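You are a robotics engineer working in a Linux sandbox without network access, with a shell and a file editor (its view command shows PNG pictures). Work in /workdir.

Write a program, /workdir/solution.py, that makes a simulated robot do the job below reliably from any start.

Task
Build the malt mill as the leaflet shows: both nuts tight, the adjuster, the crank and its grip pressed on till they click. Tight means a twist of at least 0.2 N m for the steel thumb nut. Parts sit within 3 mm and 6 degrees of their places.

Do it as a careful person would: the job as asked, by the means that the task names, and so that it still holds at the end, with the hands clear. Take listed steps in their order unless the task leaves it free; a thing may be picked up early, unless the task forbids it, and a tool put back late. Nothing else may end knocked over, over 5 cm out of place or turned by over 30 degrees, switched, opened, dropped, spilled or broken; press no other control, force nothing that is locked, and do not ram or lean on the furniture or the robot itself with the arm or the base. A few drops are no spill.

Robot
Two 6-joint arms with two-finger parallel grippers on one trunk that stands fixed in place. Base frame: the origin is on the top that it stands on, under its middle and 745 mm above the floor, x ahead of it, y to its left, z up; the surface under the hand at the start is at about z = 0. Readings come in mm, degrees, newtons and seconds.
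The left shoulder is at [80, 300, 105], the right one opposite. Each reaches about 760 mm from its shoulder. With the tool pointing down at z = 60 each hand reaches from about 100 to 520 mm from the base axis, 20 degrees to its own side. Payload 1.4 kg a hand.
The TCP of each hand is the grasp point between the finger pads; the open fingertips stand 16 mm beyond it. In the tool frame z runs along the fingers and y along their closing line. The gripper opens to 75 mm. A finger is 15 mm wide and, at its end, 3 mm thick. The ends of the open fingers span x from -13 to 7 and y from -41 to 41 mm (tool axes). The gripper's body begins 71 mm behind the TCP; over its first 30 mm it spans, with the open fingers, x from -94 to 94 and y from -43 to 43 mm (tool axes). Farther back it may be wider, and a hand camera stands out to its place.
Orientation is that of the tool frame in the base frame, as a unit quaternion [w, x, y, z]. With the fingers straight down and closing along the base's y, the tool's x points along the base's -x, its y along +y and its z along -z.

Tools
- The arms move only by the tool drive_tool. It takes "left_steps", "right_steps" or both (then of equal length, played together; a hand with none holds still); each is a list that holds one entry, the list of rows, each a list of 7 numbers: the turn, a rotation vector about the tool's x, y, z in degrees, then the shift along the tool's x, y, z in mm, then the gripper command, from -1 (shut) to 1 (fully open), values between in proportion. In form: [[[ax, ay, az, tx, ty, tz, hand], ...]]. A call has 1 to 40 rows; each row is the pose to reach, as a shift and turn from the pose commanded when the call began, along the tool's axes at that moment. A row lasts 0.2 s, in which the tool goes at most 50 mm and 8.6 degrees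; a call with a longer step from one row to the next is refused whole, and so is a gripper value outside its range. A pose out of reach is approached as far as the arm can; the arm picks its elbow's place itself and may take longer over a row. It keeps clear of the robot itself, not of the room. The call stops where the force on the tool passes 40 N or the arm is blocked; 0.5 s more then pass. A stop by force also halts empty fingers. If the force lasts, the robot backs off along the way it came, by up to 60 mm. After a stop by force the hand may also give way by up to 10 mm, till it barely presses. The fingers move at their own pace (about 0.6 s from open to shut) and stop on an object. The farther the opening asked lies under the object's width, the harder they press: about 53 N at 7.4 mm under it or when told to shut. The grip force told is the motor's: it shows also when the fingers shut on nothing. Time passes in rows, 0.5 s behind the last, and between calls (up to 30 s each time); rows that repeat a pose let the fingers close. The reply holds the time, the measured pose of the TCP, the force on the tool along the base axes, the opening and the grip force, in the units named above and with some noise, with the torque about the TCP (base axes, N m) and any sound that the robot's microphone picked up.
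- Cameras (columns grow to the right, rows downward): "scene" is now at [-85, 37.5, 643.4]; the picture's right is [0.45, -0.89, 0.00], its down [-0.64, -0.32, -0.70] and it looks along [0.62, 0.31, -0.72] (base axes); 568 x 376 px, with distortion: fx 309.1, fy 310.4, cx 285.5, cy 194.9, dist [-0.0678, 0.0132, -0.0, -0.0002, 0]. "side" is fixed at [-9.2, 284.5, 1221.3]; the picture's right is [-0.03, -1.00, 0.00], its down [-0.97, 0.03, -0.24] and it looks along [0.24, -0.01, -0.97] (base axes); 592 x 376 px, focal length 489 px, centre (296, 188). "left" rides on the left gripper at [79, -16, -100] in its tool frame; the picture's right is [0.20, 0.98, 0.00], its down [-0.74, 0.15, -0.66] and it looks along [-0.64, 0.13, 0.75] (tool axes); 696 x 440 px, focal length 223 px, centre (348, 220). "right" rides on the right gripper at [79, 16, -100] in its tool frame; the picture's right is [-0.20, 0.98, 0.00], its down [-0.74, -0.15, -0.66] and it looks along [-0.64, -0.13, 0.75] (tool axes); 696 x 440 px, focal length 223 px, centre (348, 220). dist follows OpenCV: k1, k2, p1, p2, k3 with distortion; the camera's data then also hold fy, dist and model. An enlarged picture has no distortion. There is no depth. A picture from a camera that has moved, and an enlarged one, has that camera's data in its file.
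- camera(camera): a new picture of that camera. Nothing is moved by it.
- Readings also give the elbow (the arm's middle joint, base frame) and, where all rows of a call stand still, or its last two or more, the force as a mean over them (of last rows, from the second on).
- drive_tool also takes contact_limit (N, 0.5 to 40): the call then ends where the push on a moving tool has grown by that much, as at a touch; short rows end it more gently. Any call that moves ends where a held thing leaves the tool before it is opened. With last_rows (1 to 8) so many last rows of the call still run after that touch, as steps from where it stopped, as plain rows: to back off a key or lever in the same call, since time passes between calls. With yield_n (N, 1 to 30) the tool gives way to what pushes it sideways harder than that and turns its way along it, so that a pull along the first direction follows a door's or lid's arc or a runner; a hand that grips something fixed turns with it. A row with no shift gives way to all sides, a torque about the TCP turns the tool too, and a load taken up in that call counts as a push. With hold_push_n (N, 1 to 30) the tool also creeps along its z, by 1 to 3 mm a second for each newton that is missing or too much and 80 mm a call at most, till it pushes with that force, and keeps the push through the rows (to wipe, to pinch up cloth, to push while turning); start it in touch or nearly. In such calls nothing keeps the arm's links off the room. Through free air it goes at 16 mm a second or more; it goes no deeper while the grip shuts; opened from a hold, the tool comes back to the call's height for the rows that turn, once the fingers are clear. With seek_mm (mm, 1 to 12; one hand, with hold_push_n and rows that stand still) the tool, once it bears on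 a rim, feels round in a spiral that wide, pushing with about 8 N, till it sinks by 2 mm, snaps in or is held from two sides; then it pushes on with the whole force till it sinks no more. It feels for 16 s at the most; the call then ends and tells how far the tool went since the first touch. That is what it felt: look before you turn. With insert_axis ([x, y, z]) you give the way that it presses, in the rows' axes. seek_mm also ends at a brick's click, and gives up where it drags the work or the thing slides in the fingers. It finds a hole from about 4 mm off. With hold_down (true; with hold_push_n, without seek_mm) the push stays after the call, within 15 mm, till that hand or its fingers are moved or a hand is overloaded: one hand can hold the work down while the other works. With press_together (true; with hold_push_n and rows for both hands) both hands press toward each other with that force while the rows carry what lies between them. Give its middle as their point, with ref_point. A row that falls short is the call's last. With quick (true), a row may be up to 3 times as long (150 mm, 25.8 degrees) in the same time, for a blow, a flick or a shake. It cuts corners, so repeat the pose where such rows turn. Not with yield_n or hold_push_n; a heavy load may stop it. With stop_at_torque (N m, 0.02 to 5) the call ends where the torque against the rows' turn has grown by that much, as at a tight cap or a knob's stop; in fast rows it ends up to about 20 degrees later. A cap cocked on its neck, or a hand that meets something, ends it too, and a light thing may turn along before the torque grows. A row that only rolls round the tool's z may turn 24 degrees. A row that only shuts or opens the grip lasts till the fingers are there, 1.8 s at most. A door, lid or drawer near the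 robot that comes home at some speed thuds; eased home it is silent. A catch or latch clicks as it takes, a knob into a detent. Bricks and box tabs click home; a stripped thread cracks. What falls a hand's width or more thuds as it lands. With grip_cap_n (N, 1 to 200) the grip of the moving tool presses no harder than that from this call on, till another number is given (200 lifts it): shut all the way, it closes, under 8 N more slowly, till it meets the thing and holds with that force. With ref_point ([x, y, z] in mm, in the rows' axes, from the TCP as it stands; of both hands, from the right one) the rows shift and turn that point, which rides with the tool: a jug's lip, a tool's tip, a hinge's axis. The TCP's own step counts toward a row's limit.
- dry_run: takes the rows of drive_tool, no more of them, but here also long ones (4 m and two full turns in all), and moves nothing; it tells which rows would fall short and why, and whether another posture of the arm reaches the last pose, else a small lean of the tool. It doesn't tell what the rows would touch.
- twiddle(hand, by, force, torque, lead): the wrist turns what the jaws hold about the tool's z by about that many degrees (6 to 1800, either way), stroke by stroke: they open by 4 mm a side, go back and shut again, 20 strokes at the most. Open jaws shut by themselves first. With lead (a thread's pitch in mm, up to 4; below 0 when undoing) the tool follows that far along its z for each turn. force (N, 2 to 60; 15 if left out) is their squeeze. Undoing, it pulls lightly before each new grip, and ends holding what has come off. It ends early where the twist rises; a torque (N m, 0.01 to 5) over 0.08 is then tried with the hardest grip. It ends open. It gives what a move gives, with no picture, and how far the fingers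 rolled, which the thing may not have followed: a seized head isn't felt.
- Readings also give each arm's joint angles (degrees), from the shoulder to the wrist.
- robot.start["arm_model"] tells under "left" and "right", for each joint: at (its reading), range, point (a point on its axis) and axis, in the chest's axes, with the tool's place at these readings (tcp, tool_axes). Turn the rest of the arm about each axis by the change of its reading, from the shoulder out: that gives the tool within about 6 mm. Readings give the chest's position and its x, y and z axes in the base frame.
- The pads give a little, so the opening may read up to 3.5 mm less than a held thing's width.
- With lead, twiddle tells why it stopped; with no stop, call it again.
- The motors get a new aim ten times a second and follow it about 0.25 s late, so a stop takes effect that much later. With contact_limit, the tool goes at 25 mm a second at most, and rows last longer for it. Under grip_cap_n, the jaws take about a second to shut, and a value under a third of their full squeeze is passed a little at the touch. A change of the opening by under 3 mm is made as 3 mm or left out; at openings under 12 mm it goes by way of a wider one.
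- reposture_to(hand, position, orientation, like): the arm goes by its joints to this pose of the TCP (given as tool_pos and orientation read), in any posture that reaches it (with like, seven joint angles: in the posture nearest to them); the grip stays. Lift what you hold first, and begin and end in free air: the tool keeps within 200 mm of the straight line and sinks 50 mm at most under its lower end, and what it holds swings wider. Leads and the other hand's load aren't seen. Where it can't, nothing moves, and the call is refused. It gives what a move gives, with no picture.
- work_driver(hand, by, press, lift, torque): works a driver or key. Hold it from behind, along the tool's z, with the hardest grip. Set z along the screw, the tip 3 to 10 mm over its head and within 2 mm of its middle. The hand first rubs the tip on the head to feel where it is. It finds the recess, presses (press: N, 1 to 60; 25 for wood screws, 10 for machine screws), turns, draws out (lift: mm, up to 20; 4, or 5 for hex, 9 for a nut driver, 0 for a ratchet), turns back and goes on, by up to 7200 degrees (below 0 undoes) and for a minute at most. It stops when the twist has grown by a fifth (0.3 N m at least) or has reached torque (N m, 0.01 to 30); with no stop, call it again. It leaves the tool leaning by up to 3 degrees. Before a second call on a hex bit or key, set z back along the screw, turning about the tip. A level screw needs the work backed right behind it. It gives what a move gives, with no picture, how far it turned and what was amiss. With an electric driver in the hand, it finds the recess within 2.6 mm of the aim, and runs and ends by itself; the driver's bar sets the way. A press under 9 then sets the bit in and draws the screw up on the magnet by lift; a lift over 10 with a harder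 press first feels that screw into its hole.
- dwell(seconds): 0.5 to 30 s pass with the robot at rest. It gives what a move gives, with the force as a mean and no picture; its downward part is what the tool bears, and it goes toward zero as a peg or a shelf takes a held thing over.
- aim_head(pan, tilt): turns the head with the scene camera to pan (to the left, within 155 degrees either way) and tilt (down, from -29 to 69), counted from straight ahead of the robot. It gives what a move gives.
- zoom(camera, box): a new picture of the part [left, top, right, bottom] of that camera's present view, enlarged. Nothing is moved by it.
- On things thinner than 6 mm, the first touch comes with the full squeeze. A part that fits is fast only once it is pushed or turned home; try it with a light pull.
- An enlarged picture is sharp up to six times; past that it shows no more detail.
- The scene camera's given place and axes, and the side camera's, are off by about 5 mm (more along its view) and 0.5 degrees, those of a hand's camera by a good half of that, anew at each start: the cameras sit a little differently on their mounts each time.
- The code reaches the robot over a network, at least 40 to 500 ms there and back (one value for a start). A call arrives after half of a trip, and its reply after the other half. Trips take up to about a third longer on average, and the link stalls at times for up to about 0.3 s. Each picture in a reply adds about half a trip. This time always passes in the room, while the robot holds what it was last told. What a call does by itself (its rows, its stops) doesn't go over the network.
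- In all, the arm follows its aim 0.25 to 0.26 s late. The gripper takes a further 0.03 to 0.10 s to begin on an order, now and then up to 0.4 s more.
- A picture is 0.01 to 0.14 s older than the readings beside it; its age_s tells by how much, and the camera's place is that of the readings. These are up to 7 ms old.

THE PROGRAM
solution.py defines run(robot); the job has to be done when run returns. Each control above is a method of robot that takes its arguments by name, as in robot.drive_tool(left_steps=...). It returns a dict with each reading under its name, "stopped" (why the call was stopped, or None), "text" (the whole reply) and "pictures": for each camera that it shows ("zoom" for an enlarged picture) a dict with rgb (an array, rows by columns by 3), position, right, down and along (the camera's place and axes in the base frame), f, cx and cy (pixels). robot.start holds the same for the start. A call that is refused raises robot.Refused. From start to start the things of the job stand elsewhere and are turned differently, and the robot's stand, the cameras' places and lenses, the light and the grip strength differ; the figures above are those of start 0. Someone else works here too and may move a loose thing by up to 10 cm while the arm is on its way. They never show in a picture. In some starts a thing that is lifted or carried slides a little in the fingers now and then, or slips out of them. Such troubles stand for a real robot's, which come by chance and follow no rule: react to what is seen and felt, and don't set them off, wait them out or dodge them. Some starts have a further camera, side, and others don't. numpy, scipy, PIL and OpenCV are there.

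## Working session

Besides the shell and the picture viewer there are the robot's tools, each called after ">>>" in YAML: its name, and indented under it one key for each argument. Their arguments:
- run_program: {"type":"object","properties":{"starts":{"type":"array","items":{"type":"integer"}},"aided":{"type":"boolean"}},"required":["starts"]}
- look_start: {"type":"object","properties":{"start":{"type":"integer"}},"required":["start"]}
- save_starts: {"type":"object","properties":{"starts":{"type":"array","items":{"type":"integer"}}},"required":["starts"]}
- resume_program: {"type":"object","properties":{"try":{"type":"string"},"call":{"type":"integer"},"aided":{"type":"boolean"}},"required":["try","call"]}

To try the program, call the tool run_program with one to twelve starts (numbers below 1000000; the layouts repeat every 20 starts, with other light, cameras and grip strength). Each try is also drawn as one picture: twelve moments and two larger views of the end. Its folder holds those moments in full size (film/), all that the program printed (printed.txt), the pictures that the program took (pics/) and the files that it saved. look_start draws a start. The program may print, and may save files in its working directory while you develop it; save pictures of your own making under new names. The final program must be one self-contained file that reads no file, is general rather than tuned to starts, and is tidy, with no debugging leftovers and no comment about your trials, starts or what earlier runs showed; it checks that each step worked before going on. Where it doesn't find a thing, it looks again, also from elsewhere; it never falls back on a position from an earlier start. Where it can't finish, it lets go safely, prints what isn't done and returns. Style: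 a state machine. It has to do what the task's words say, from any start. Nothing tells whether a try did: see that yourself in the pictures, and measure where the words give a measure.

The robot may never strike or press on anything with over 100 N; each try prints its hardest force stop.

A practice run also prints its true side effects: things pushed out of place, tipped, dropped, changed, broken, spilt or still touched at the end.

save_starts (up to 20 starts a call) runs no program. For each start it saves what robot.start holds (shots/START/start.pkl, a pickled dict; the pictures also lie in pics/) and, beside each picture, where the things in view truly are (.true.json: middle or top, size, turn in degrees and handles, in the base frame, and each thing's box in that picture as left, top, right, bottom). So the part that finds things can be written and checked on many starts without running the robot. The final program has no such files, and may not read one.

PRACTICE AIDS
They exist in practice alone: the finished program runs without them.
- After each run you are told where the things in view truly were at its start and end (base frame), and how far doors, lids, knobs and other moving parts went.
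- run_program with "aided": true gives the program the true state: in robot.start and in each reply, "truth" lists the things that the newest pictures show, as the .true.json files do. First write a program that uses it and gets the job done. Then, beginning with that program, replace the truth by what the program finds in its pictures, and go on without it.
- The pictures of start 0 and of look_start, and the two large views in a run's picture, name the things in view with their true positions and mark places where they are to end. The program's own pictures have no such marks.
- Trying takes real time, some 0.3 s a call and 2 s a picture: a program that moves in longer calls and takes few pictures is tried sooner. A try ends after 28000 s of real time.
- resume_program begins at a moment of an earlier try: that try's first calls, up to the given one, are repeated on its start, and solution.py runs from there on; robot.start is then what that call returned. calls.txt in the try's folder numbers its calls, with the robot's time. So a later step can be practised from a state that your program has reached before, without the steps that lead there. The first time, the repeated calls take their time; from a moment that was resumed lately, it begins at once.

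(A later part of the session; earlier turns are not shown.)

```bash
cd /workdir; cat src/g_room.py src/h_arm.py src/i_eye.py
```

```text
# ---------------------------------------------------------------- keeping clear of things

def finger_balls():
    """Balls (x, y, z, radius) that fill a finger whose inner face is y = 0."""
    balls = []
    for z in (14.5, 10, 5, -1, -8, -16, -25, -35, -47, -60):
        radius = np.interp(-z, [-14.5, 0, 20, 35, 50], [1.5, 2.8, 5, 8, 13])
        back = np.interp(-z, [-16, 0, 20, 35, 60], [-6, -18, -32, -55, -95]) + radius
        count = int((7.5 - radius - back) / max(4.5, 1.5 * radius)) + 2
        balls += [(x, radius, z, radius) for x in np.linspace(back, 7.5 - radius, count)]
    return np.array(balls)


FINGER_BALLS = finger_balls()
HAND_BALLS = np.array(
    [(x, y, -81, 13) for x in np.linspace(-86, -2, 6) for y in np.linspace(-34, 34, 5)]
    + [(-44, 0, -105, 35), (-44, 0, -130, 35), (-86, 0, -103, 24), (-44, 0, -166, 46), (87, -17, -110, 22)]
    + [(*point, 12) for point in np.linspace((-5, -2, -127), (70, -15, -109), 6)])
WRIST_BALLS = np.array([(50, 0, -74, 36), (73, 0, -74, 38), (45, 0, -30, 36)])
FOREARM_BALLS = np.array([(245, 0, 60, 50), (195, 0, 60, 40), (145, 0, 60, 40), (95, 0, 60, 40), (0, 0, 0, 55)])
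SHOULDER = Shape().lathe([(44, -105), (44, -45), (62, -45), (62, 0)]).box((0, 0, -98), (80, 204, 14))
UPPER_LINK = Shape().lathe([(46, -30), (46, UPPER_ARM)])
FAR = 40.0


def balls_around(shape):
    """Balls (x, y, z, radius) that roughly fill a shape."""
    balls = []
    for solid in shape.solids:
        radius = max(solid.half[0] if solid.is_round else solid.half.min(), 4)
        spans = np.maximum(solid.half - radius / 2, 0) * [not solid.is_round, not solid.is_round, 1]
        offsets = np.stack(grid(*[np.linspace(-span, span, int(2 * span / max(radius, 12)) + 1 + (span > 4))
                                  if span > 4 else [0] for span in spans]), 1)
        balls += [(*point, 1.15 * radius) for point in solid.centre + offsets]
    return np.array(balls)


class Room:
    """The things that the arm and what it holds must keep clear of."""

    def __init__(self):
        self.calibration, self.things, self.held = Calibration(), [], None
        self.random = np.random.default_rng(0)
        self.dislike = np.zeros((3, 3))  # weighs the tool's axes at random, so that a failed plan is not made again

    def without(self, part):
        return [thing for thing in self.things if thing is not part]

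    def balls(self, joints, opening, held):
        """The centres of the balls around the hand, its load and the forearm in each posture, and their radii."""
        shoulder, elbow, knuckle, _, tool = [self.calibration.foot @ frame for frame in link_frames(joints)]
        finger = FINGER_BALLS + [0, opening / 2, 0, 0]
        hand = [finger, finger * [1, -1, 1, 1], HAND_BALLS]
        if held:
            load = balls_around(held.kind.shape)
            hand.append(np.c_[apply(held.frame, load[:, :3]), load[:, 3]])
        hand = np.concatenate(hand)
        links = (tool, hand), (knuckle, WRIST_BALLS), (elbow, FOREARM_BALLS)
        centres = np.concatenate([apply(frame, balls[:, :3]) for frame, balls in links], 1)
        return centres, np.concatenate([balls[:, 3] for _, balls in links]), shoulder

    def gaps(self, joints, opening, held=None, things=None):
        """The least gap to the table, to the arm itself and to each thing, for each posture."""
        centres, radii, shoulder = self.balls(joints, opening, held)
        hand, hand_radii = centres[:, :-len(FOREARM_BALLS)], radii[:-len(FOREARM_BALLS)]
        gaps = [(centres[..., 2] - radii).min(1)]
        for shape, local in ((SHOULDER, hand - ARM_FOOT), (UPPER_LINK, apply(inverse(shoulder), hand))):
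            gaps.append((shape.distance(local) - hand_radii).min(1))
        lowest, highest = (centres - radii[:, None]).min(1) - FAR, (centres + radii[:, None]).max(1) + FAR
        for thing in self.things if things is None else things:
            corners, gap = thing.corners(), np.full(len(joints), FAR)
            near = np.all((lowest < corners.max(0)) & (highest > corners.min(0)), 1)
            if near.any():
                gap[near] = (thing.kind.shape.distance(apply(inverse(thing.frame), centres[near])) - radii).min(1)
            gaps.append(gap)
        return np.minimum(np.stack(gaps, 1), FAR)

    def clearance(self, joints, opening):
        return self.gaps(joints, opening, self.held).min(1)

    def way_out(self, tool, opening):
        """The postures along the best straight way from a tight pose of the tool into free space."""
        ways = [UP] + list(unit(apply(spins(45), [1, 0, 1]))) + list(unit(apply(spins(45), [1, 0, 0.2])))
        if not self.held:
            ways = [backing_way(tool), -tool[:3, 2]] + [unit(way - tool[:3, 1] * (way @ tool[:3, 1])) for way in ways]
        options, steps = [], np.arange(0, 121, 4.0)
        for rank, way in enumerate(ways):
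            path = self.calibration.solve(shift(np.outer(steps, way)) @ tool)
            path = path[:max(np.argmin(np.r_[joint_room(path - self.calibration.errors[0]), -1] > 0), 1)]
            gaps = self.gaps(path, opening, self.held)
            closer = np.cumsum(np.maximum(np.minimum(gaps[0], 3) - gaps, 0).sum(1))
            costs = 5 * closer + 2 * np.maximum(14 - gaps.min(1), 0) + 0.1 * np.abs(steps[:len(path)] - 32) + min(rank, 2)
            options.append((costs.min(), path[:costs.argmin() + 1]))
        path = min(options, key=lambda option: option[0])[1]
        return np.concatenate([path[:1], path])

    def route(self, start, goal, opening):
        """A fine chain of postures from start to goal, and the clearance along it."""
        nodes, legs = np.array([start, goal]), {}
        ends = self.clearance(nodes, opening)

        def tightest(a, b):
            if (a, b) not in legs:
                path = np.linspace(nodes[a], nodes[b], int(spans[a, b] / 9) + 2)
                gaps = self.clearance(path, opening)
                excused = (ends - 1 + 0.15 * length(landmarks(path)[:, None] - marks[None, :2]).max(-1)).min(1)
                legs[a, b] = path, gaps, gaps[gaps < excused].min(initial=FAR)
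            return legs[a, b][2]

        for attempt, margin in enumerate((10, 10, 9, 7, 6, 5, 4, 4)):
            marks = landmarks(nodes)
            spans = length(marks[:, None] - marks[None]).max(-1) + 25
            for _ in range(100):
                costs = spans * (1 + spans / 300 * (attempt > 1))
                for (a, b), (_, _, gap) in legs.items():
                    costs[a, b] = np.inf if gap < margin else spans[a, b]
                before = dijkstra(costs, indices=0, return_predecessors=True)[1]
                if before[1] < 0:
                    break
                chain = [1]
                while chain[0]:
                    chain.insert(0, before[chain[0]])
                pairs = list(zip(chain, chain[1:]))
                if all(tightest(a, b) >= margin for a, b in pairs):
                    return [np.concatenate([legs[pair][index] for pair in pairs]) for index in (0, 1)]
            nodes = np.concatenate([nodes, self.waypoints(start, goal, opening, 1 + attempt / 2)] + [
                self.climb(end, opening) for end, gap in zip(nodes, ends) if attempt % 2 and gap < 25])
        raise Trouble("no free way for the arm")

    def waypoints(self, start, goal, opening, width):
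        """Free postures above and around the straight way."""
        share = np.clip(self.random.uniform(-0.6, 1.6, (60, 1)), 0, 1)
        raised = self.random.uniform(0, 1, (60, 1)) * [0, -22, -14, 8, 0, 0] * width ** 0.5
        joints = start + share * (goal - start) + raised + self.random.normal(0, 1, (60, 6)) * [3, 3, 4, 8, 6, 8] * width
        joints = np.clip(joints, WORK_MIN + 5, WORK_MAX - 5)
        return joints[self.clearance(joints, opening) > 15][:16]

    def climb(self, joints, opening):
        """Postures that lead from a tight one up into free space."""
        chain = [joints]
        for _ in range(15):
            steps = self.random.normal([0, -0.7, -0.5, 0.3, 0, 0], [0.5, 1, 1, 1.5, 1.5, 1.5], (40, 6))
            tries = np.clip(chain[-1] + steps, WORK_MIN + 4, WORK_MAX - 4)
            worth = np.minimum(self.clearance(tries, opening), 25) + 0.3 * forward(tries)[:, 2, 3]
            chain.append(tries[worth.argmax()])
        return chain[3::3]


def landmarks(joints):
    """Points that tell how far the hand moves between postures."""
    return apply(forward(joints), [[0, 0, 40], [87, -17, -110], [-95, 0, -80], [-44, 0, -200]])


# ---------------------------------------------------------------- moving the arm

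OPEN, SHUT = 75.0, 0.0


class Arm:
    """Drives the left arm by its true joint angles, making up for its give under a load."""

    def __init__(self, robot, room):
        self.robot, self.room, self.reply = robot, room, robot.start
        self.aim = self.reading = read_joints(robot.start)
        self.bias, self.ways = np.zeros(6), np.zeros(6)
        self.jaws, self.load, self.clicks = OPEN, Load(), 0
        self.target = self.joints

    @property
    def stance(self):
        return Stance(self.reading - BACKLASH * self.ways, sum(joint_torques(self.reading, self.load)))

    @property
    def joints(self):
        return self.room.calibration.joints(self.stance)

    @property
    def tool(self):
        return self.room.calibration.tool(self.joints)

    @property
    def width(self):
        return self.reply["left_grip_width"]

    @property
    def push(self):
        """The upward force on the tool."""
        return self.reply["left_wrist_force"][2]

    @property
    def twist(self):
        """The torque on the tool about the upright through the TCP."""
        return self.reply["left_wrist_torque"][2]

    def call(self, control, **arguments):
        try:
            return getattr(self.robot, control)(**arguments)
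        except self.robot.Refused as refusal:
            raise Trouble(f"the robot refuses: {refusal}") from refusal

    def move(self, control, **arguments):
        self.reply = self.call(control, **arguments)
        self.reading = read_joints(self.reply)
        self.clicks += any(sound in self.reply["text"] for sound in ("click", "snap"))

    def reset(self):
        """Gives the robot a known aim at the place where the arm stands."""
        self.aim = np.clip(self.reading - MOTOR_GIVE * joint_torques(self.reading, self.load)[1],
                           JOINT_MIN + 1, JOINT_MAX - 1)
        tool = forward(self.aim)
        orientation = np.roll(Rotation.from_matrix(tool[:3, :3]).as_quat(), 1)
        self.move("reposture_to", hand="left", position=tool[:3, 3].tolist(), orientation=orientation.tolist())
        self.target, self.bias = self.joints, np.zeros(6)

    def send(self, commands, jaws, quick):
        """Plays motor commands, one or more rows for each."""
        rows, last = [], self.aim
        for command, opening in zip(np.clip(commands, JOINT_MIN + 0.3, JOINT_MAX - 0.3), jaws):
            step = to_twist(inverse(forward(last)) @ forward(command))
            count = int(max(length(step[:3]) / (24 if quick else 7.5), length(step[3:]) / 45)) + 1
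            rows += [(joints, opening) for joints in np.linspace(last, command, count + 1)[1:]]
            last = command
        for first in range(0, len(rows), 40):
            back = inverse(forward(self.aim))
            steps = [[*to_twist(back @ forward(joints)).tolist(), 2 * float(opening) / OPEN - 1]
                     for joints, opening in rows[first:first + 40]]
            self.move("drive_tool", left_steps=[steps], quick=quick)
            self.aim, self.jaws = rows[first + len(steps) - 1]
            if self.reply["stopped"]:
                self.aim, self.target = self.reading, self.joints
                raise Trouble(self.reply["stopped"])

    def play(self, path, load=None, jaws=None, quick=False):
        """Goes through the postures, one for each row, while the load changes evenly to the given one."""
        path, load = np.atleast_2d(path), load or self.load
        if np.isnan(path).any():
            raise Trouble("out of reach")
        for step in np.diff(path, axis=0, prepend=[self.target]):
            self.ways = np.clip(self.ways + 5 * step, -1, 1)
        share = np.linspace(0, 1, len(path) + 1)[1:, None]
        commands = ((1 - share) * self.room.calibration.command(path, self.load)
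                    + share * self.room.calibration.command(path, load))
        self.target, self.load = path[-1], load
        self.send(commands + self.bias, np.broadcast_to(self.jaws if jaws is None else jaws, len(path)), quick)

    def glide(self, path, clearance, fastest=45.0, **changes):
        """Follows a fine chain of postures, the slower the less room there is and the nearer its ends are."""
        steps = length(np.diff(landmarks(path), axis=0)).max(1) + 1e-6
        done = np.cumsum(steps) - steps / 2
        pace = np.minimum(4 + 0.8 * np.maximum(clearance, 0)[1:], 3 + 0.6 * np.minimum(done, steps.sum() - done))
        time = np.r_[0, np.cumsum(steps / np.minimum(pace, fastest))]
        times = np.r_[np.linspace(0, time[-1], int(time[-1]) + 2)[1:], time[-1]]
        self.play(np.stack([np.interp(times, time, angles) for angles in path.T], 1), **changes)

    def travel(self, goal, jaws=None):
        """Goes to a posture by a way that is clear of all things."""
        self.bias = np.zeros(6)
        self.glide(*self.room.route(self.target, goal, max(self.width, jaws or 0)), jaws=jaws)

    def line(self, tool, count):
        """The postures along the straight line from the present target to a pose of the tool."""
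        start = self.room.calibration.tool(self.target)
        twist = offset_from(tool, start)
        path = self.room.calibration.solve(np.array([nudge(start, twist * share) for share in np.linspace(0, 1, count)]))
        if np.isnan(path).any():
            raise Trouble("out of reach")
        return path

    def slide(self, tool, fastest=12.0, **changes):
        """Goes straight to a pose of the tool."""
        self.glide(self.line(tool, 20), np.full(20, FAR), fastest, **changes)

    def lag(self, point=(0, 0, 0)):
        """How far a point of the tool lies off its target."""
        return apply(self.tool - self.room.calibration.tool(self.target), point)

    def settle(self, point=(0, 0, 0)):
        """Works off what is left between the target and the place that a point of the tool has got to."""
        for _ in range(3):
            if length(self.lag(point)) < 1.1:
                break
            self.bias += 0.6 * (self.target - self.joints)
            self.play([self.target] * 2)

    def set_jaws(self, opening, load=None):
        self.play([self.target] * 3, load, opening)


# ---------------------------------------------------------------- taking pictures

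def take_view(arm, points):
    """An enlarged picture of the hand's camera that takes in the points, taken when the arm has come to rest."""
    calibration = arm.room.calibration
    local = apply(inverse(arm.tool @ calibration.mount), points)
    pixels = np.clip(local[:, :2] / np.maximum(local[:, 2:], 20) * FOCAL + PICTURE / 2, 0, PICTURE)
    half = PICTURE / 2 * np.clip((np.ptp(pixels, axis=0) / PICTURE).max(), 1 / 6, 1)
    middle = np.clip((pixels.min(0) + pixels.max(0)) / 2, half, PICTURE - half)
    box = np.round(np.r_[middle - half, middle + half]).astype(int).tolist()
    for attempt in range(3):
        if attempt:
            arm.move("dwell", seconds=0.5)
        picture = arm.call("zoom", camera="left", box=box)["pictures"]["zoom"]
        axes = Rotation.from_matrix(np.c_[picture["right"], picture["down"], picture["along"]]).as_matrix()
        tool = pose(axes @ CAMERA_MOUNT[:3, :3].T, arm.reply["left_tool_pos"])
        open("still.txt", "a").write("%.2f " % length(offset_from(tool, read_tool(arm.reply))))  # dev
        if length(offset_from(tool, read_tool(arm.reply))) < 0.3:
            break
    arm.reading = backward(tool)
    return View(picture, arm.stance, arm.width).place(calibration)


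def share_in_view(calibration, tools, points, opening):
    """The share of the points that the camera has in its picture, past the gripper, in each pose of the tool."""
    in_tool = apply(inverse(tools), points)
    local = apply(inverse(calibration.mount), in_tool)
    inside = np.all(np.abs(local[..., :2]) * FOCAL < local[..., 2:] * (PICTURE / 2 - 6), -1)
    hidden = gripper_hides(in_tool.reshape(-1, 3), calibration.mount[:3, 3], opening).reshape(inside.shape)
    return (inside & ~hidden).mean(1)


def viewpoints(room, points, distances, tilts, opening, above=0.0):
    """Free postures above a height in which the camera sees the points, and the way from them to the camera in each."""
    def draw(low, high):
        return room.random.uniform(low, high, 8000)

    sight = (shift(points.mean(0)) @ turn(2, draw(0, 360)) @ turn(1, draw(*tilts))
             @ shift(np.outer(draw(*distances), UP)) @ turn(0, 180) @ turn(2, draw(0, 360)))
    tools = sight @ turn(0, draw(-32, 15)) @ turn(1, draw(-42, 42)) @ inverse(room.calibration.mount)
    joints = room.calibration.solve(tools)
    usable = np.flatnonzero(joint_room(joints) > 7)
    if len(usable):
        seen = share_in_view(room.calibration, tools[usable], points, opening)
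        usable = usable[seen >= min(np.quantile(seen, 0.7), 0.95)][:300]
        centres, radii, _ = room.balls(joints[usable], opening, room.held)
        usable = usable[(room.clearance(joints[usable], opening) > 15) & ((centres[..., 2] - radii).min(1) > above)]
    return joints[usable], -sight[usable, :3, 2]


def patch(middle, reach):
    """Points that cover a level disc around the middle."""
    return middle + np.concatenate([apply(spins(30), [reach, 0, 0]), apply(spins(60), [reach / 2, 0, 0])])


def effort(joints, start):
    """How far the hand has to go from the start to each posture."""
    return length(landmarks(joints) - landmarks(start)).max(-1) + 0.5 * np.abs(joints - start).max(-1)


def around(point, reach):
    """The corners of a cube around the point."""
    return point + reach * np.stack(grid(*[(-1, 1)] * 3), 1)
```

```bash
cd /workdir; cat src/j_find.py src/k_plan.py
```

```text
# ---------------------------------------------------------------- calibrating on the mill's base

def level(place):
    """The pose of the base that stands on the mat at x, y and a heading."""
    return shift([*place[:2], MAT_TOP + MILL_FLOOR]) @ turn(2, place[2])


def laid_flat(view, image, corner, cell, counts):
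    """A view's image laid onto the level plane of the corner, with its columns along x and its rows along y."""
    lens = np.array([[view.focal, 0, view.centre[0]], [0, view.focal, view.centre[1]], [0, 0, 1]])
    to_pixels = lens @ view.camera[:3, :3].T @ np.c_[[cell, 0, 0], [0, cell, 0], corner - view.camera[:3, 3]]
    return cv2.warpPerspective(image, to_pixels, tuple(map(int, counts)), borderValue=[np.nan] * 3,
                               flags=cv2.INTER_LINEAR | cv2.WARP_INVERSE_MAP)


def spot_base(view, middle):
    """The pose of the base, found from its red plate, or None."""
    corner = np.r_[middle[:2] - 300, MAT_TOP + MILL_FLOOR]
    red, green, blue = np.moveaxis(np.nan_to_num(laid_flat(view, view.smooth, corner, 2, (300, 300))), -1, 0)
    mask = (red > 1.12 * green + 8) & (green - blue < 0.45 * (red - green))
    mask = cv2.morphologyEx(mask.astype(np.uint8), cv2.MORPH_OPEN, np.ones((3, 3)))
    fits = []
    for contour in cv2.findContours(mask, cv2.RETR_EXTERNAL, cv2.CHAIN_APPROX_NONE)[0]:
        centre, sides, angle = cv2.minAreaRect(contour)
        if 50 < max(sides) < 110 and 18 < min(sides) < 45:
            angle = (angle + 90 * (sides[1] > sides[0])) % 180
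            guess = level([*corner[:2] + 2 * np.array(centre), angle])
            fits.append(sight_base(view, guess, 18))
    best = max(fits, key=lambda fit: fit.support, default=None)
    return best.frame if best and best.support > 0.45 else None


def sight_base(view, guess, reach):
    """Fits the base to one picture, in which it may lie off the guess by the reach."""
    frame = best_of(BASE.shape, displaced(guess, reach, 3, (-4, -2, 0, 2, 4)), [view], 3)[0]
    frame = refine(BASE.shape, frame, [view], [2, 2, 4, 15, 15, 15], (5, 3.5, 2)).frame
    frame = best_of(BASE.shape, tipped(frame, 7, 0.7), [view], 1.5)[0]
    return refine(BASE.shape, frame, [view], [4, 4, 4, 15, 15, 15], (2, 1.2, 0.8, 0.5, 0.3))


def calibrate(sightings):
    """The calibration and the pose of the base that best explain the sightings: (stance, base as the camera saw it)."""
    stances, seen = zip(*sightings)
    stance = Stance(np.array([s.joints for s in stances]), np.array([s.torques for s in stances]))
    count = len(Calibration.SPREAD)

    def bases(calibration):
        return calibration.tool(calibration.joints(stance)) @ calibration.mount @ np.array(seen)

    def misses(unknowns):
        found, base = bases(Calibration.from_deviations(unknowns[:count])), level(unknowns[count:])
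        turns = Rotation.from_matrix(found[:, :3, :3] @ base[:3, :3].T).as_rotvec(degrees=True)
        errors = np.c_[turns / 0.1, (found[:, :3, 3] - base[:3, 3]) / 0.4].ravel()
        return np.r_[unknowns[:count], errors / (1 + (errors / 3) ** 2) ** 0.25]

    first = bases(Calibration())[0]
    unknowns = least_squares(misses, np.r_[np.zeros(count), first[:2, 3], heading(first[:3, 0])], method="lm").x
    return Calibration.from_deviations(unknowns[:count]), level(unknowns[count:])


def sighting_miss(sighting, calibration, base):
    """How far a sighting puts the base off its pose, in mm at the distance of the camera."""
    stance, seen = sighting
    miss = offset_from(calibration.tool(calibration.joints(stance)) @ calibration.mount @ seen, base)
    return length(miss * [5, 5, 5, 1, 1, 1])


# ---------------------------------------------------------------- finding the loose parts

CELL = 2.0


@dataclass
class Find:
    thing: Thing
    score: float


def ranked(finds):
    return sorted(finds, key=lambda find: -find.score)


def colour_misses(seen, colour):
    """How the seen colours differ from a colour in tint and brightness, each in its usual spread."""
    red, green, blue = np.moveaxis(np.log(np.add(seen, 4) / np.add(colour, 4)), -1, 0)
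    return np.stack([(red - green) / 0.08, (blue - green) / 0.11, green / 0.35], -1)


class Sweep:
    """What several views show together on level planes over an area, apart from the known things."""

    def __init__(self, views, low, high, known, floors):
        self.views, self.low, self.known, self.floors = views, np.array(low[:2]), known, np.array(floors)
        self.counts = np.array([fft.next_fast_len(int(span / CELL)) for span in np.subtract(high, low)[:2]])
        self.images, self.planes = [self.masked(view) for view in views], {}

    def masked(self, view):
        """The view's image, with NaN on the known parts, on what is kept out of, and along the fixtures' edges."""
        shown = view.behind([thing for thing in self.known if thing.kind in PARTS]).shows(view.level_points(0), 0)
        shown &= view.behind([thing for thing in self.known if thing.is_block]).shows(view.level_points(45), 0)
        shown = shown.reshape(-1, len(np.arange(2, view.size[0], 4))).astype(np.float32)
        shown = cv2.resize(shown, tuple(map(int, view.size)))
        for thing in self.known:
            if thing.kind in (BENCH, BASE):
                for pixel in view.outline(thing.kind.shape, thing.frame, 1.5)[1]:
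                    cv2.circle(shown, tuple(map(int, np.round(pixel))), 2, 0, -1)
        return np.where(shown[..., None] > 0.9, view.smooth, np.nan)

    def plane(self, height):
        """The spectrum of the edges and the colours on the plane at a height."""
        if height not in self.planes:
            edges, weights = np.zeros(self.counts[::-1], np.complex64), np.full(self.counts[::-1], 0.01)
            colours = np.zeros((*weights.shape, 3))
            for view, image in zip(self.views, self.images):
                nadir, above = (view.camera[:2, 3] - self.low) / CELL, (view.camera[2, 3] - height) / CELL
                first, last = [np.clip(nadir + side * 1.2 * above, 0, self.counts).astype(int) for side in (-1, 1)]
                if np.all(last - first > 4):
                    corner = np.r_[self.low + (first - 0.25) * CELL, height]
                    flat = cv2.resize(laid_flat(view, image, corner, CELL / 2, 2 * (last - first)), None, fx=0.5, fy=0.5)
                    seen, window = edge_field(flat, 2 + view.grain), np.s_[first[1]:last[1], first[0]:last[0]]
                    rows, columns = np.ogrid[window]
                    slant = ((columns - nadir[0]) ** 2 + (rows - nadir[1]) ** 2) / above ** 2
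                    weight = np.isfinite(seen) / (1 + slant) ** 6
                    edges[window] += np.nan_to_num(seen) * weight
                    colours[window] += np.nan_to_num(flat) * weight[..., None]
                    weights[window] += weight
            self.planes[height] = (fft.fft2((edges / weights).astype(np.complex64)),
                                   np.uint8(colours / np.maximum(weights - 0.01, 1e-6)[..., None]))
        return self.planes[height]

    def hunches(self, kind):
        """The poses in which the part, as seen from above, fits the edges and the colours best."""
        found = []
        for turns in kind.lies:
            points, ways, face, height = from_above(kind, turns)
            spectra, colours = map(np.array, zip(*[self.plane(4 * round((floor + height) / 4)) for floor in self.floors]))
            best, best_yaw = np.zeros((2, *spectra.shape), np.float32)
            for yaw in [0] if kind.is_round and turns[1] % 180 == 0 else np.arange(0, 360, 650 / kind.shape.size):
                rotation, template = turn(2, yaw)[:2, :2], np.zeros(spectra.shape[1:], np.complex64)
                columns, rows = np.round(points @ rotation.T / CELL).astype(int).T
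                np.add.at(template, (rows, columns), -doubled(ways @ rotation.T) / (len(points) + 15))
                scores = fft.ifft2(spectra * fft.fft2(template).conj()).real
                best_yaw[scores > best] = yaw
                np.maximum(best, scores, out=best)
            peaks = levels, rows, columns = np.nonzero((best == ndimage.maximum_filter(best, (3, 7, 7))) & (best > 0.15))
            places = shift(np.c_[self.low + CELL * np.c_[columns, rows], self.floors[levels]]) @ turn(2, best_yaw[peaks])
            cells = np.clip(np.round((apply(places, face)[..., :2] - self.low) / CELL), 0, self.counts - 1).astype(int)
            seen = np.median(colours[levels[:, None], cells[..., 1], cells[..., 0]], 1)
            scores = best[peaks] - 0.07 * np.maximum(length(colour_misses(seen, kind.colour)) - 1.5, 0)
            resting = kind.resting(turns)
            found += [Find(Thing(kind, places[i] @ resting), scores[i]) for i in np.argsort(-scores)[:200]]
        return ranked(found)


@cache
def from_above(kind, turns):
    """What shows a resting part from above: points and directions of edges, points on its face, their usual height."""
    frame = kind.resting(turns)
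    eye = apply(inverse(frame), 320 * UP)
    points, ways = kind.shape.edges(eye, 1.5, True)
    clear = ~kind.shape.hides(points, eye, -0.05)
    points, ways = apply(frame, points[clear]), ways[clear] @ frame[:3, :3].T
    height = np.median(points[:, 2])
    plain = (np.abs(points[:, 2] - height) < 20) & (np.abs(ways[:, 2]) < 0.8)
    face = apply(frame, kind.shape.skin[~kind.shape.hides(kind.shape.skin, eye)])
    return points[plain, :2], unit(ways[plain, :2]), face[::len(face) // 40 + 1] * [0.9, 0.9, 1], height


def views_of(thing, views, others, count=4):
    """The views that show most of the thing, and largest."""
    middle, points = thing.middle(), thing.skin()[::7]
    views = [view for view in views if np.all(np.abs(view.project(middle) / view.size - 0.5) < 0.5)]
    worth = np.array([view.shows(points).mean() ** 4 / view.mm_per_pixel(middle) for view in views])
    best = np.argsort(-worth)[:count]
    return [views[index].among(others, thing) for index in best if worth[index] > 0.2 * worth.max()]


def off_colour(thing, views):
    """How unlike its kind the body and the tip of the thing are coloured in the views; up to 2 is usual."""
    samples, tip = [view.colours(thing) for view in views], thing.kind.tip
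    start = tip[0] if tip else np.inf
    bodies = [np.median(seen[heights < start], 0) for heights, seen in samples if np.sum(heights < start) > 3]
    tips = [np.quantile(length(colour_misses(seen[heights >= start], tip[1])), 0.25)
            for heights, seen in samples if np.sum(heights >= start) > 3]
    body = length(np.median(colour_misses(bodies, thing.kind.colour), 0)) if bodies else 9.0
    return body, min(tips, default=3.5 if tip else 0.0)


def looks_like_twin(thing, views):
    """From 0 to 1: the long roller shows the yellow band of the short one, or the grip's hole is at its other end."""
    signs = []
    for view in views:
        if thing.kind is LONG_ROLLER:
            heights, seen = view.colours(thing)
            _, green, blue = seen[np.abs(heights - 127.5) < 4].T + 4
            signs += [4 * np.median(np.log(green / blue)) - 1.5] if len(green) > 1 else []
        elif thing.kind is GRIP:
            for end, outward in ((0, -1), (60, 1)):
                face = apply(thing.frame, np.concatenate([apply(spins(60), [radius, 0, end]) for radius in (2, 7)]))
                if angle_between(view.camera[:3, 3] - face[0], outward * thing.frame[:3, 2]) < 72 and view.shows(face).all():
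                    middle, rim = np.median(view.colours_at(face).sum(1).reshape(2, -1), 1) + 10
                    signs.append(outward * (8 * np.log(rim / middle) - 1))
    return np.clip(np.mean(signs), 0, 1) if signs else 0.0


def home_in(thing, views, supports):
    """Fits a resting part that lies within some mm and degrees of its guessed pose; a true one scores above 0.5."""
    kind = thing.kind
    shape, frame = Shape().add(kind.shape, -kind.middle), thing.frame @ shift(kind.middle)
    lean = 5 if abs(frame[2, 2]) < 0.99 or not kind.is_round else 1
    frame = best_of(shape, np.concatenate([displaced(shift(height * UP) @ frame, 4.5, 1.5, (-3, 0, 3))
                                           for height in ((-4, -2, 0) if lean > 1 else (0,))]), views, 2)[0]
    if lean > 1:
        frame = best_of(shape, tipped(frame, 16, 2), views, 2)[0]
    frame = refine(shape, frame, views, [lean, lean, 5, 3, 3, 1.5], (2.0, 1.2, 0.8, 0.5)).frame
    fits = [refine(shape, frame, [view], [0.4, 0.4, 0.4, 1.5, 1.5, 0.5], (1.5, 0.8, 0.5)) for view in views]
    edges = np.average([fit.support + 0.5 * best_of(shape, fit.frame[None], [view], 1)[1] for fit, view in zip(fits, views)],
                       weights=[fit.points + 1 for fit in fits])
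    thing = Thing(kind, frame @ shift(-kind.middle))
    body, tip = off_colour(thing, views)
    return Find(thing, edges - 0.15 * max(body - 2, 0) - np.clip(0.07 * (tip - 2), 0, 0.3)
                - 0.3 * looks_like_twin(thing, views) - np.clip(0.04 * (abs(thing.gap(supports)) - 2), 0, 0.25))


def twins(thing):
    """What the thing is easily mistaken for: the other roller, itself end for end or resting in another way."""
    kind, band = thing.kind, thing.kind.bands[0]
    if kind.is_small or kind is CRANK:
        yaw = turn(2, heading(thing.frame[:3, 0]))
        return [Thing(kind, shift(thing.middle() - apply(frame, kind.middle)) @ frame) for turns in kind.lies
                for frame in yaw @ spins(180 if kind is CRANK else 24 if turns[1] % 180 else 360) @ kind.resting(turns)]
    if kind in (TUBE, PLATE):
        return []
    middle = (band.low + band.high) / 2 * UP
    frames = thing.frame, thing.frame @ shift(middle) @ turn(0, 180) @ shift(-middle)
    return [Thing(other, frame) for other in (ROLLERS if kind in ROLLERS else [kind]) for frame in frames
            if other is not kind or frame is not thing.frame]


def glance(thing, views, reach=4.5):
    """The thing moved within the reach to where it agrees best with the views, and how well."""
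    yaws = 3 * np.arange(-(reach // 4), reach // 4 + 1)
    frame = best_of(thing.kind.shape, displaced(thing.frame, reach, 1.5, yaws), views, 2)[0]
    frame, agreement = best_of(thing.kind.shape, displaced(frame, 1.5, 0.75), views, 1)
    return Find(Thing(thing.kind, frame), agreement)


def identify(thing, views, supports):
    """The best fit of a guessed part or of one of its twins."""
    finds = [home_in(thing, views, supports)]
    if finds[0].score > 0.15:
        others = ranked(glance(twin.dropped(supports), views) for twin in twins(finds[0].thing))
        finds += [home_in(other.thing, views, supports) for other in others[:3]]
    return ranked(finds)[0]


def finds_of(kind, tries, sweep, spent):
    """Follows up the best hunches for a kind, except for those near to a spent one."""
    leads, finds = [], []
    for hunch in sweep.hunches(kind):
        if any(other.distance(hunch.thing.middle()) < 4 for other in sweep.known if other.is_block):
            continue
        middle = hunch.thing.middle()
        rests = (Thing(kind, shift(middle) @ spin @ shift(-middle) @ hunch.thing.frame).dropped(sweep.known)
                 for spin in spins(180))
        thing = next((thing for thing in rests if abs(thing.middle() - middle)[2] < 18), None)
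        views = thing and not any(map(thing.resembles, spent)) and views_of(thing, sweep.views, sweep.known)
        if views:
            promise = hunch.score + glance(thing, views).score - 0.1 * max(off_colour(thing, views)[0], 1.5)
            leads.append((promise, thing, views))
        if len(leads) >= 5 * tries:
            break
    for _, thing, views in sorted(leads, key=lambda lead: -lead[0])[:tries]:
        if not any(find.score > 0.85 and find.thing.distance(thing.middle()) < 0 for find in finds):
            finds.append(identify(thing, views, sweep.known))
    return finds


def find_parts(wanted, sweep, spent=(), patience=3):
    """The likeliest parts of the wanted kinds (a list, with repeats) that the sweep shows."""
    finds, parts = [], []
    for kind in dict.fromkeys(wanted):
        finds += finds_of(kind, patience + 2 * wanted.count(kind), sweep, spent)
    for find in ranked(finds):
        thing, solid = find.thing, [thing for thing in sweep.known if not thing.is_block]
        if (find.score > 0.3 and sum(part.thing.kind is thing.kind for part in parts) < wanted.count(thing.kind)
                and not any(map(thing.overlaps, solid + [part.thing for part in parts]))
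                and not any(map(thing.resembles, spent))):
            parts.append(find)
    return parts


# ---------------------------------------------------------------- choosing grasps

FINGER_FACE = np.array([[1, 0, 6.5], [0, 1, 16], [-0.85, 0.53, 13.9], [0, -1, 14]])  # a x + b z <= c
LIFT = 25.0
PAD_POINTS = np.array([[0, 0, 13], [-0.5, 0, 10], [-1.5, 0, 6], [-3, 0, 0]])


@dataclass
class Grasp:
    frame: np.ndarray  # the tool in the part's frame
    width: float
    flaw: float


@cache
def grasps_of(kind):
    """The grasps that hold a part, each with a figure for how poorly."""
    grasps = []
    for band in kind.bands:
        heights = np.linspace(band.low + 2, band.high - 2, int(np.sqrt(band.high - band.low)) + 2)
        height, tilt, point, side = grid(heights, np.arange(-180, 180, 10), range(len(PAD_POINTS)),
                                         [0] if kind.is_round else [0, 180])
        frames = turn(2, side) @ shift(np.outer(height, UP)) @ turn(1, 180 + tilt) @ shift(-PAD_POINTS[point])
        along = np.arange(band.low + 0.25, band.high, 0.5)
        touch = np.all(apply(inverse(frames), np.outer(along, UP))[..., ::2] @ FINGER_FACE[:, :2].T < FINGER_FACE[:, 2], -1)
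        chord = touch.sum(1) / 2 + 0.1
        lever = length(apply(band.frame, np.outer(touch @ along / (2 * chord), UP)) - kind.centre)
        flaws = 25 / chord + kind.weight * lever / chord / 3 + 0.15 * np.maximum(PAD_POINTS[point, 2] - 6, 0)
        frames, finger = band.frame @ frames, FINGER_BALLS + [0, band.width / 2 + 0.5, 0, 0]
        balls = np.concatenate([finger, finger * [1, -1, 1, 1], HAND_BALLS + [0, 0, 0, 3], [[*CAMERA_MOUNT[:3, 3], 32]]])
        free = np.all(kind.shape.distance(apply(frames, balls[:, :3])) > balls[:, 3], 1)
        grasps += [Grasp(frames[i], band.width, flaws[i]) for i in np.flatnonzero(free & (chord > 4.5))]
    return grasps


@dataclass(eq=False)
class Spot:
    """Where a part is taken or left: poses that are all as good, its way up from there, and how hard it is pressed.

    So that the wrist reaches that high, the part may lean about an axis: a little on the spot, more higher up.
    """
    frames: np.ndarray
    rise: float
    push: float = 0.0
    leans: tuple = (0, 0)
    axis: np.ndarray = field(default_factory=UP.copy)

    def lift(self, height):
        """The move that takes the part this far up its way."""
        origin, lean = self.frames[0, :3, 3], np.interp(height, (20, 31), self.leans)
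        return from_twist(np.r_[lean * self.axis, origin + height * UP]) @ shift(-origin)


def alike(thing, step=12):
    """The poses in which a part is the same as in its own."""
    kind, frames = thing.kind, thing.frame[None]
    if kind.reversible:
        frames = np.concatenate([frames, frames @ shift(kind.centre) @ turn(0, 180) @ shift(np.negative(kind.centre))])
    turns = spins(step if kind.is_round else 180 if kind is PLATE else 360)
    return (frames[:, None] @ turns).reshape(-1, 4, 4)


def backing_way(tools):
    """The way in which open fingers leave a part: between upwards and backwards, but not sideways."""
    across = tools[..., :3, 1]
    return unit(unit(UP - across * across[..., 2:]) - tools[..., :3, 2])


def strain(calibration, tools, push=0.0):
    """The posture for each pose of the tool, and how awkward it is; infinite where the joints do not get there."""
    joints = calibration.solve(tools)
    room = joint_room(joints - calibration.errors[0])
    if push:
        room[room > 0] = np.minimum(room[room > 0], joint_room(calibration.command(joints[room > 0], Load(push * UP))))
    return joints, np.where(room > 2, 12 / np.maximum(room, 2), np.inf)


def hardships(room, spot, grasps, others, slack):
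    """For each grasp, how hard it is at its best on the spot, and the part's pose for that."""
    upright = spot.frames[None] @ np.array([grasp.frame for grasp in grasps])[:, None]
    tools = spot.lift(0) @ upright
    stages = [tools, shift(25 * backing_way(tools)) @ tools]
    stages += [spot.lift(height) @ upright for height in np.linspace(spot.rise, 20, max(round(spot.rise / 18), 1))]
    postures, costs = zip(*[strain(room.calibration, stage, spot.push * (stage is tools)) for stage in stages])
    costs, widths = np.max(costs, 0), np.array([grasp.width for grasp in grasps])
    costs[apply(tools, HAND_BALLS[::4, :3])[..., 2].min(-1) < 12] = np.inf
    worst = np.zeros(costs.shape)
    for joints in postures:
        for width in set(widths):
            rows, columns = np.nonzero(np.isfinite(costs + worst) & (widths == width)[:, None])
            for first in range(0, len(rows), 500):
                some = rows[first:first + 500], columns[first:first + 500]
                gaps = room.gaps(joints[some], width + 2 * slack, things=others).min(1)
                worst[some] = np.maximum(worst[some], np.where(gaps > 0.8, 10 / (np.abs(gaps) + 1), np.inf))
    costs += worst + (spot.push > 15) * 0.3 * length(np.array([grasp.frame[:2, 3] for grasp in grasps]))[:, None]
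    costs += np.maximum(np.sum(tools[..., :3, :3] * room.dislike, (-1, -2)), 0)
    return costs.min(1), spot.frames[costs.argmin(1)]


@dataclass
class Plan:
    """How a part is moved: the grasp, how wide the fingers open, its poses before and after, and its way up."""
    cost: float
    grasp: Grasp
    opening: float
    source: np.ndarray
    target: np.ndarray
    spot: Spot
    rise: float = LIFT


def free_place(room, bench, part):
    """The place on the mat with most room around it, well within the arm's reach."""
    x, y = grid(np.arange(-100, 81, 20), np.arange(-300, 301, 20))
    places = apply(bench.frame, np.c_[x, y, np.full(len(x), MAT_TOP)])
    spaces = [thing.distance(places + 5 * UP) for thing in room.things if thing not in (part, bench)]
    spaces += [length(places - apply(bench.frame, fixture)) - 30 for fixture in (*STANDS, CRANK_REST, (100, 0, MAT_TOP))]
    worth = np.minimum(np.min(spaces, 0), 130) - 0.3 * np.abs(length((places - ARM_FOOT)[:, :2]) - 330)
    return places[worth.argmax()]


def stages_of(room, bench, part):
    """The spots on the mat where a part may be put down."""
    place, kind = free_place(room, bench, part), part.kind
    return [Spot(alike(Thing(kind, shift(place + UP) @ turn(2, yaw) @ kind.resting(turns)), 90), LIFT)
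            for turns in kind.stages for yaw in range(0, 360, 30)]


def anywhere(room, bench, part):
    """All spots on the mat as one."""
    return Spot(np.concatenate([spot.frames for spot in stages_of(room, bench, part)]), LIFT)


def anyhow(room, bench, part):
    """Spots over the mat for a part that keeps its present lean, from touching it to a little above."""
    low = shift([*-part.middle()[:2], -part.skin()[:, 2].min()]) @ part.frame
    return [Spot(shift(free_place(room, bench, part) + height * UP) @ spins(15) @ low, LIFT) for height in (1, 12, 24)]


def plan_move(room, bench, part, goal, rise=LIFT):
    """The first move on a part's easiest way to its goal, which may lead over the mat to grasp it anew, or None."""
    kind, others = part.kind, room.without(part)
    grasps, plans = grasps_of(kind), []
    flaws = np.array([grasp.flaw for grasp in grasps])
    spots = [Spot(alike(part), rise), goal] + stages_of(room, bench, part)
    for slack in (5, 2.5):
        table = []
        for count in (2, len(spots)):
            table += [hardships(room, spot, grasps, others, slack) for spot in spots[len(table):count]]
            costs = np.array([cost for cost, _ in table])
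            moves = costs[:, None] + costs[None] + flaws + 10 / slack
            totals, before = dijkstra(moves.min(-1) + 5 + 2 * kind.weight, indices=1, return_predecessors=True)
            if np.isfinite(totals[0]):
                best, after = moves[0, before[0]].argmin(), before[0]
                plans.append(Plan(totals[0], grasps[best], grasps[best].width + 2 * slack, table[0][1][best],
                                  table[after][1][best], spots[after], rise))
                if totals[0] - 2 * kind.weight < (25 if count == 2 else 55):
                    return plans[-1]
    return min(plans, key=lambda plan: plan.cost, default=None)


def plan_hold(room, part, push):
    """How a part is best held where it is, to press on it."""
    spot, grasps = Spot(alike(part), 5, push), grasps_of(part.kind)
    costs, frames = hardships(room, spot, grasps, room.without(part), 5)
    best = np.argmin(costs + [grasp.flaw for grasp in grasps])
    if not np.isfinite(costs[best]):
        raise Trouble(f"no way to hold the {part.kind.name}")
    return Plan(costs[best], grasps[best], grasps[best].width + 10, frames[best], frames[best], spot)


def goals_of(step, base):
    """The spots where the hand may leave the part of a step, the best first."""
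    seat = Thing(step.kind, base.frame @ shift(np.add(step.seat, step.drop * UP)))
    across = unit(np.cross(seat.middle() - ARM_FOOT, UP))
    return [Spot(alike(seat), step.entry - step.drop + 5, step.push, leans, across) for leans in step.leans]


STROKE_OPENING, FINGERTIP = 33.0, np.array([0, 0, 16.0])


def plan_strokes(room, nut, seat):
    """The grasp with which a nut can be turned farthest on its way to its seat, and the first and last angle of that."""
    others, options = room.without(nut), []
    turns = turn(2, np.arange(0, -360, -5))
    for grasp in grasps_of(NUT):
        if grasp.frame[2, 2] < -0.5 and grasp.flaw < 4:
            free = np.ones(len(turns), bool)
            for height in (0, 8):
                joints, costs = strain(room.calibration, seat @ shift(height * UP) @ turns @ grasp.frame)
                free &= costs < 3
                if free.any():
                    free[free] = room.gaps(joints[free], STROKE_OPENING, things=others).min(1) > 3
            reaches = [np.argmin(np.roll(free, -first)) for first in range(len(free))]
            first, reach = -5.0 * np.argmax(reaches), 5.0 * (max(reaches) - 1)
            options.append((reach - 15 * grasp.flaw + room.random.normal(0, 3), grasp, first, first - reach))
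    _, grasp, first, last = max(options, key=lambda option: option[0])
    if first - last < 30:
        raise Trouble("no room to turn the nut")
    return grasp, first, last


def plan_poke(room, points):
    """The pose of the tool in which the shut fingertips press best from above on one of the points."""
    point, yaw, tilt = grid(range(len(points)), np.arange(0, 360, 10), np.arange(-60, 61, 5))
    tools = shift(points[point]) @ turn(2, yaw) @ turn(1, 180 + tilt) @ shift(-FINGERTIP)
    joints, costs = strain(room.calibration, shift(15 * UP) @ tools)
    costs += strain(room.calibration, tools, CLICK_PUSH)[1] + 0.05 * np.abs(tilt)
    usable = np.flatnonzero(np.isfinite(costs))
    gaps = room.gaps(joints[usable], SHUT).min(1)
    if not np.any(gaps > 1):
        raise Trouble("no way to press on the part")
    return tools[usable[np.argmin(costs[usable] + 30 / np.maximum(gaps, 0.1))]]
```

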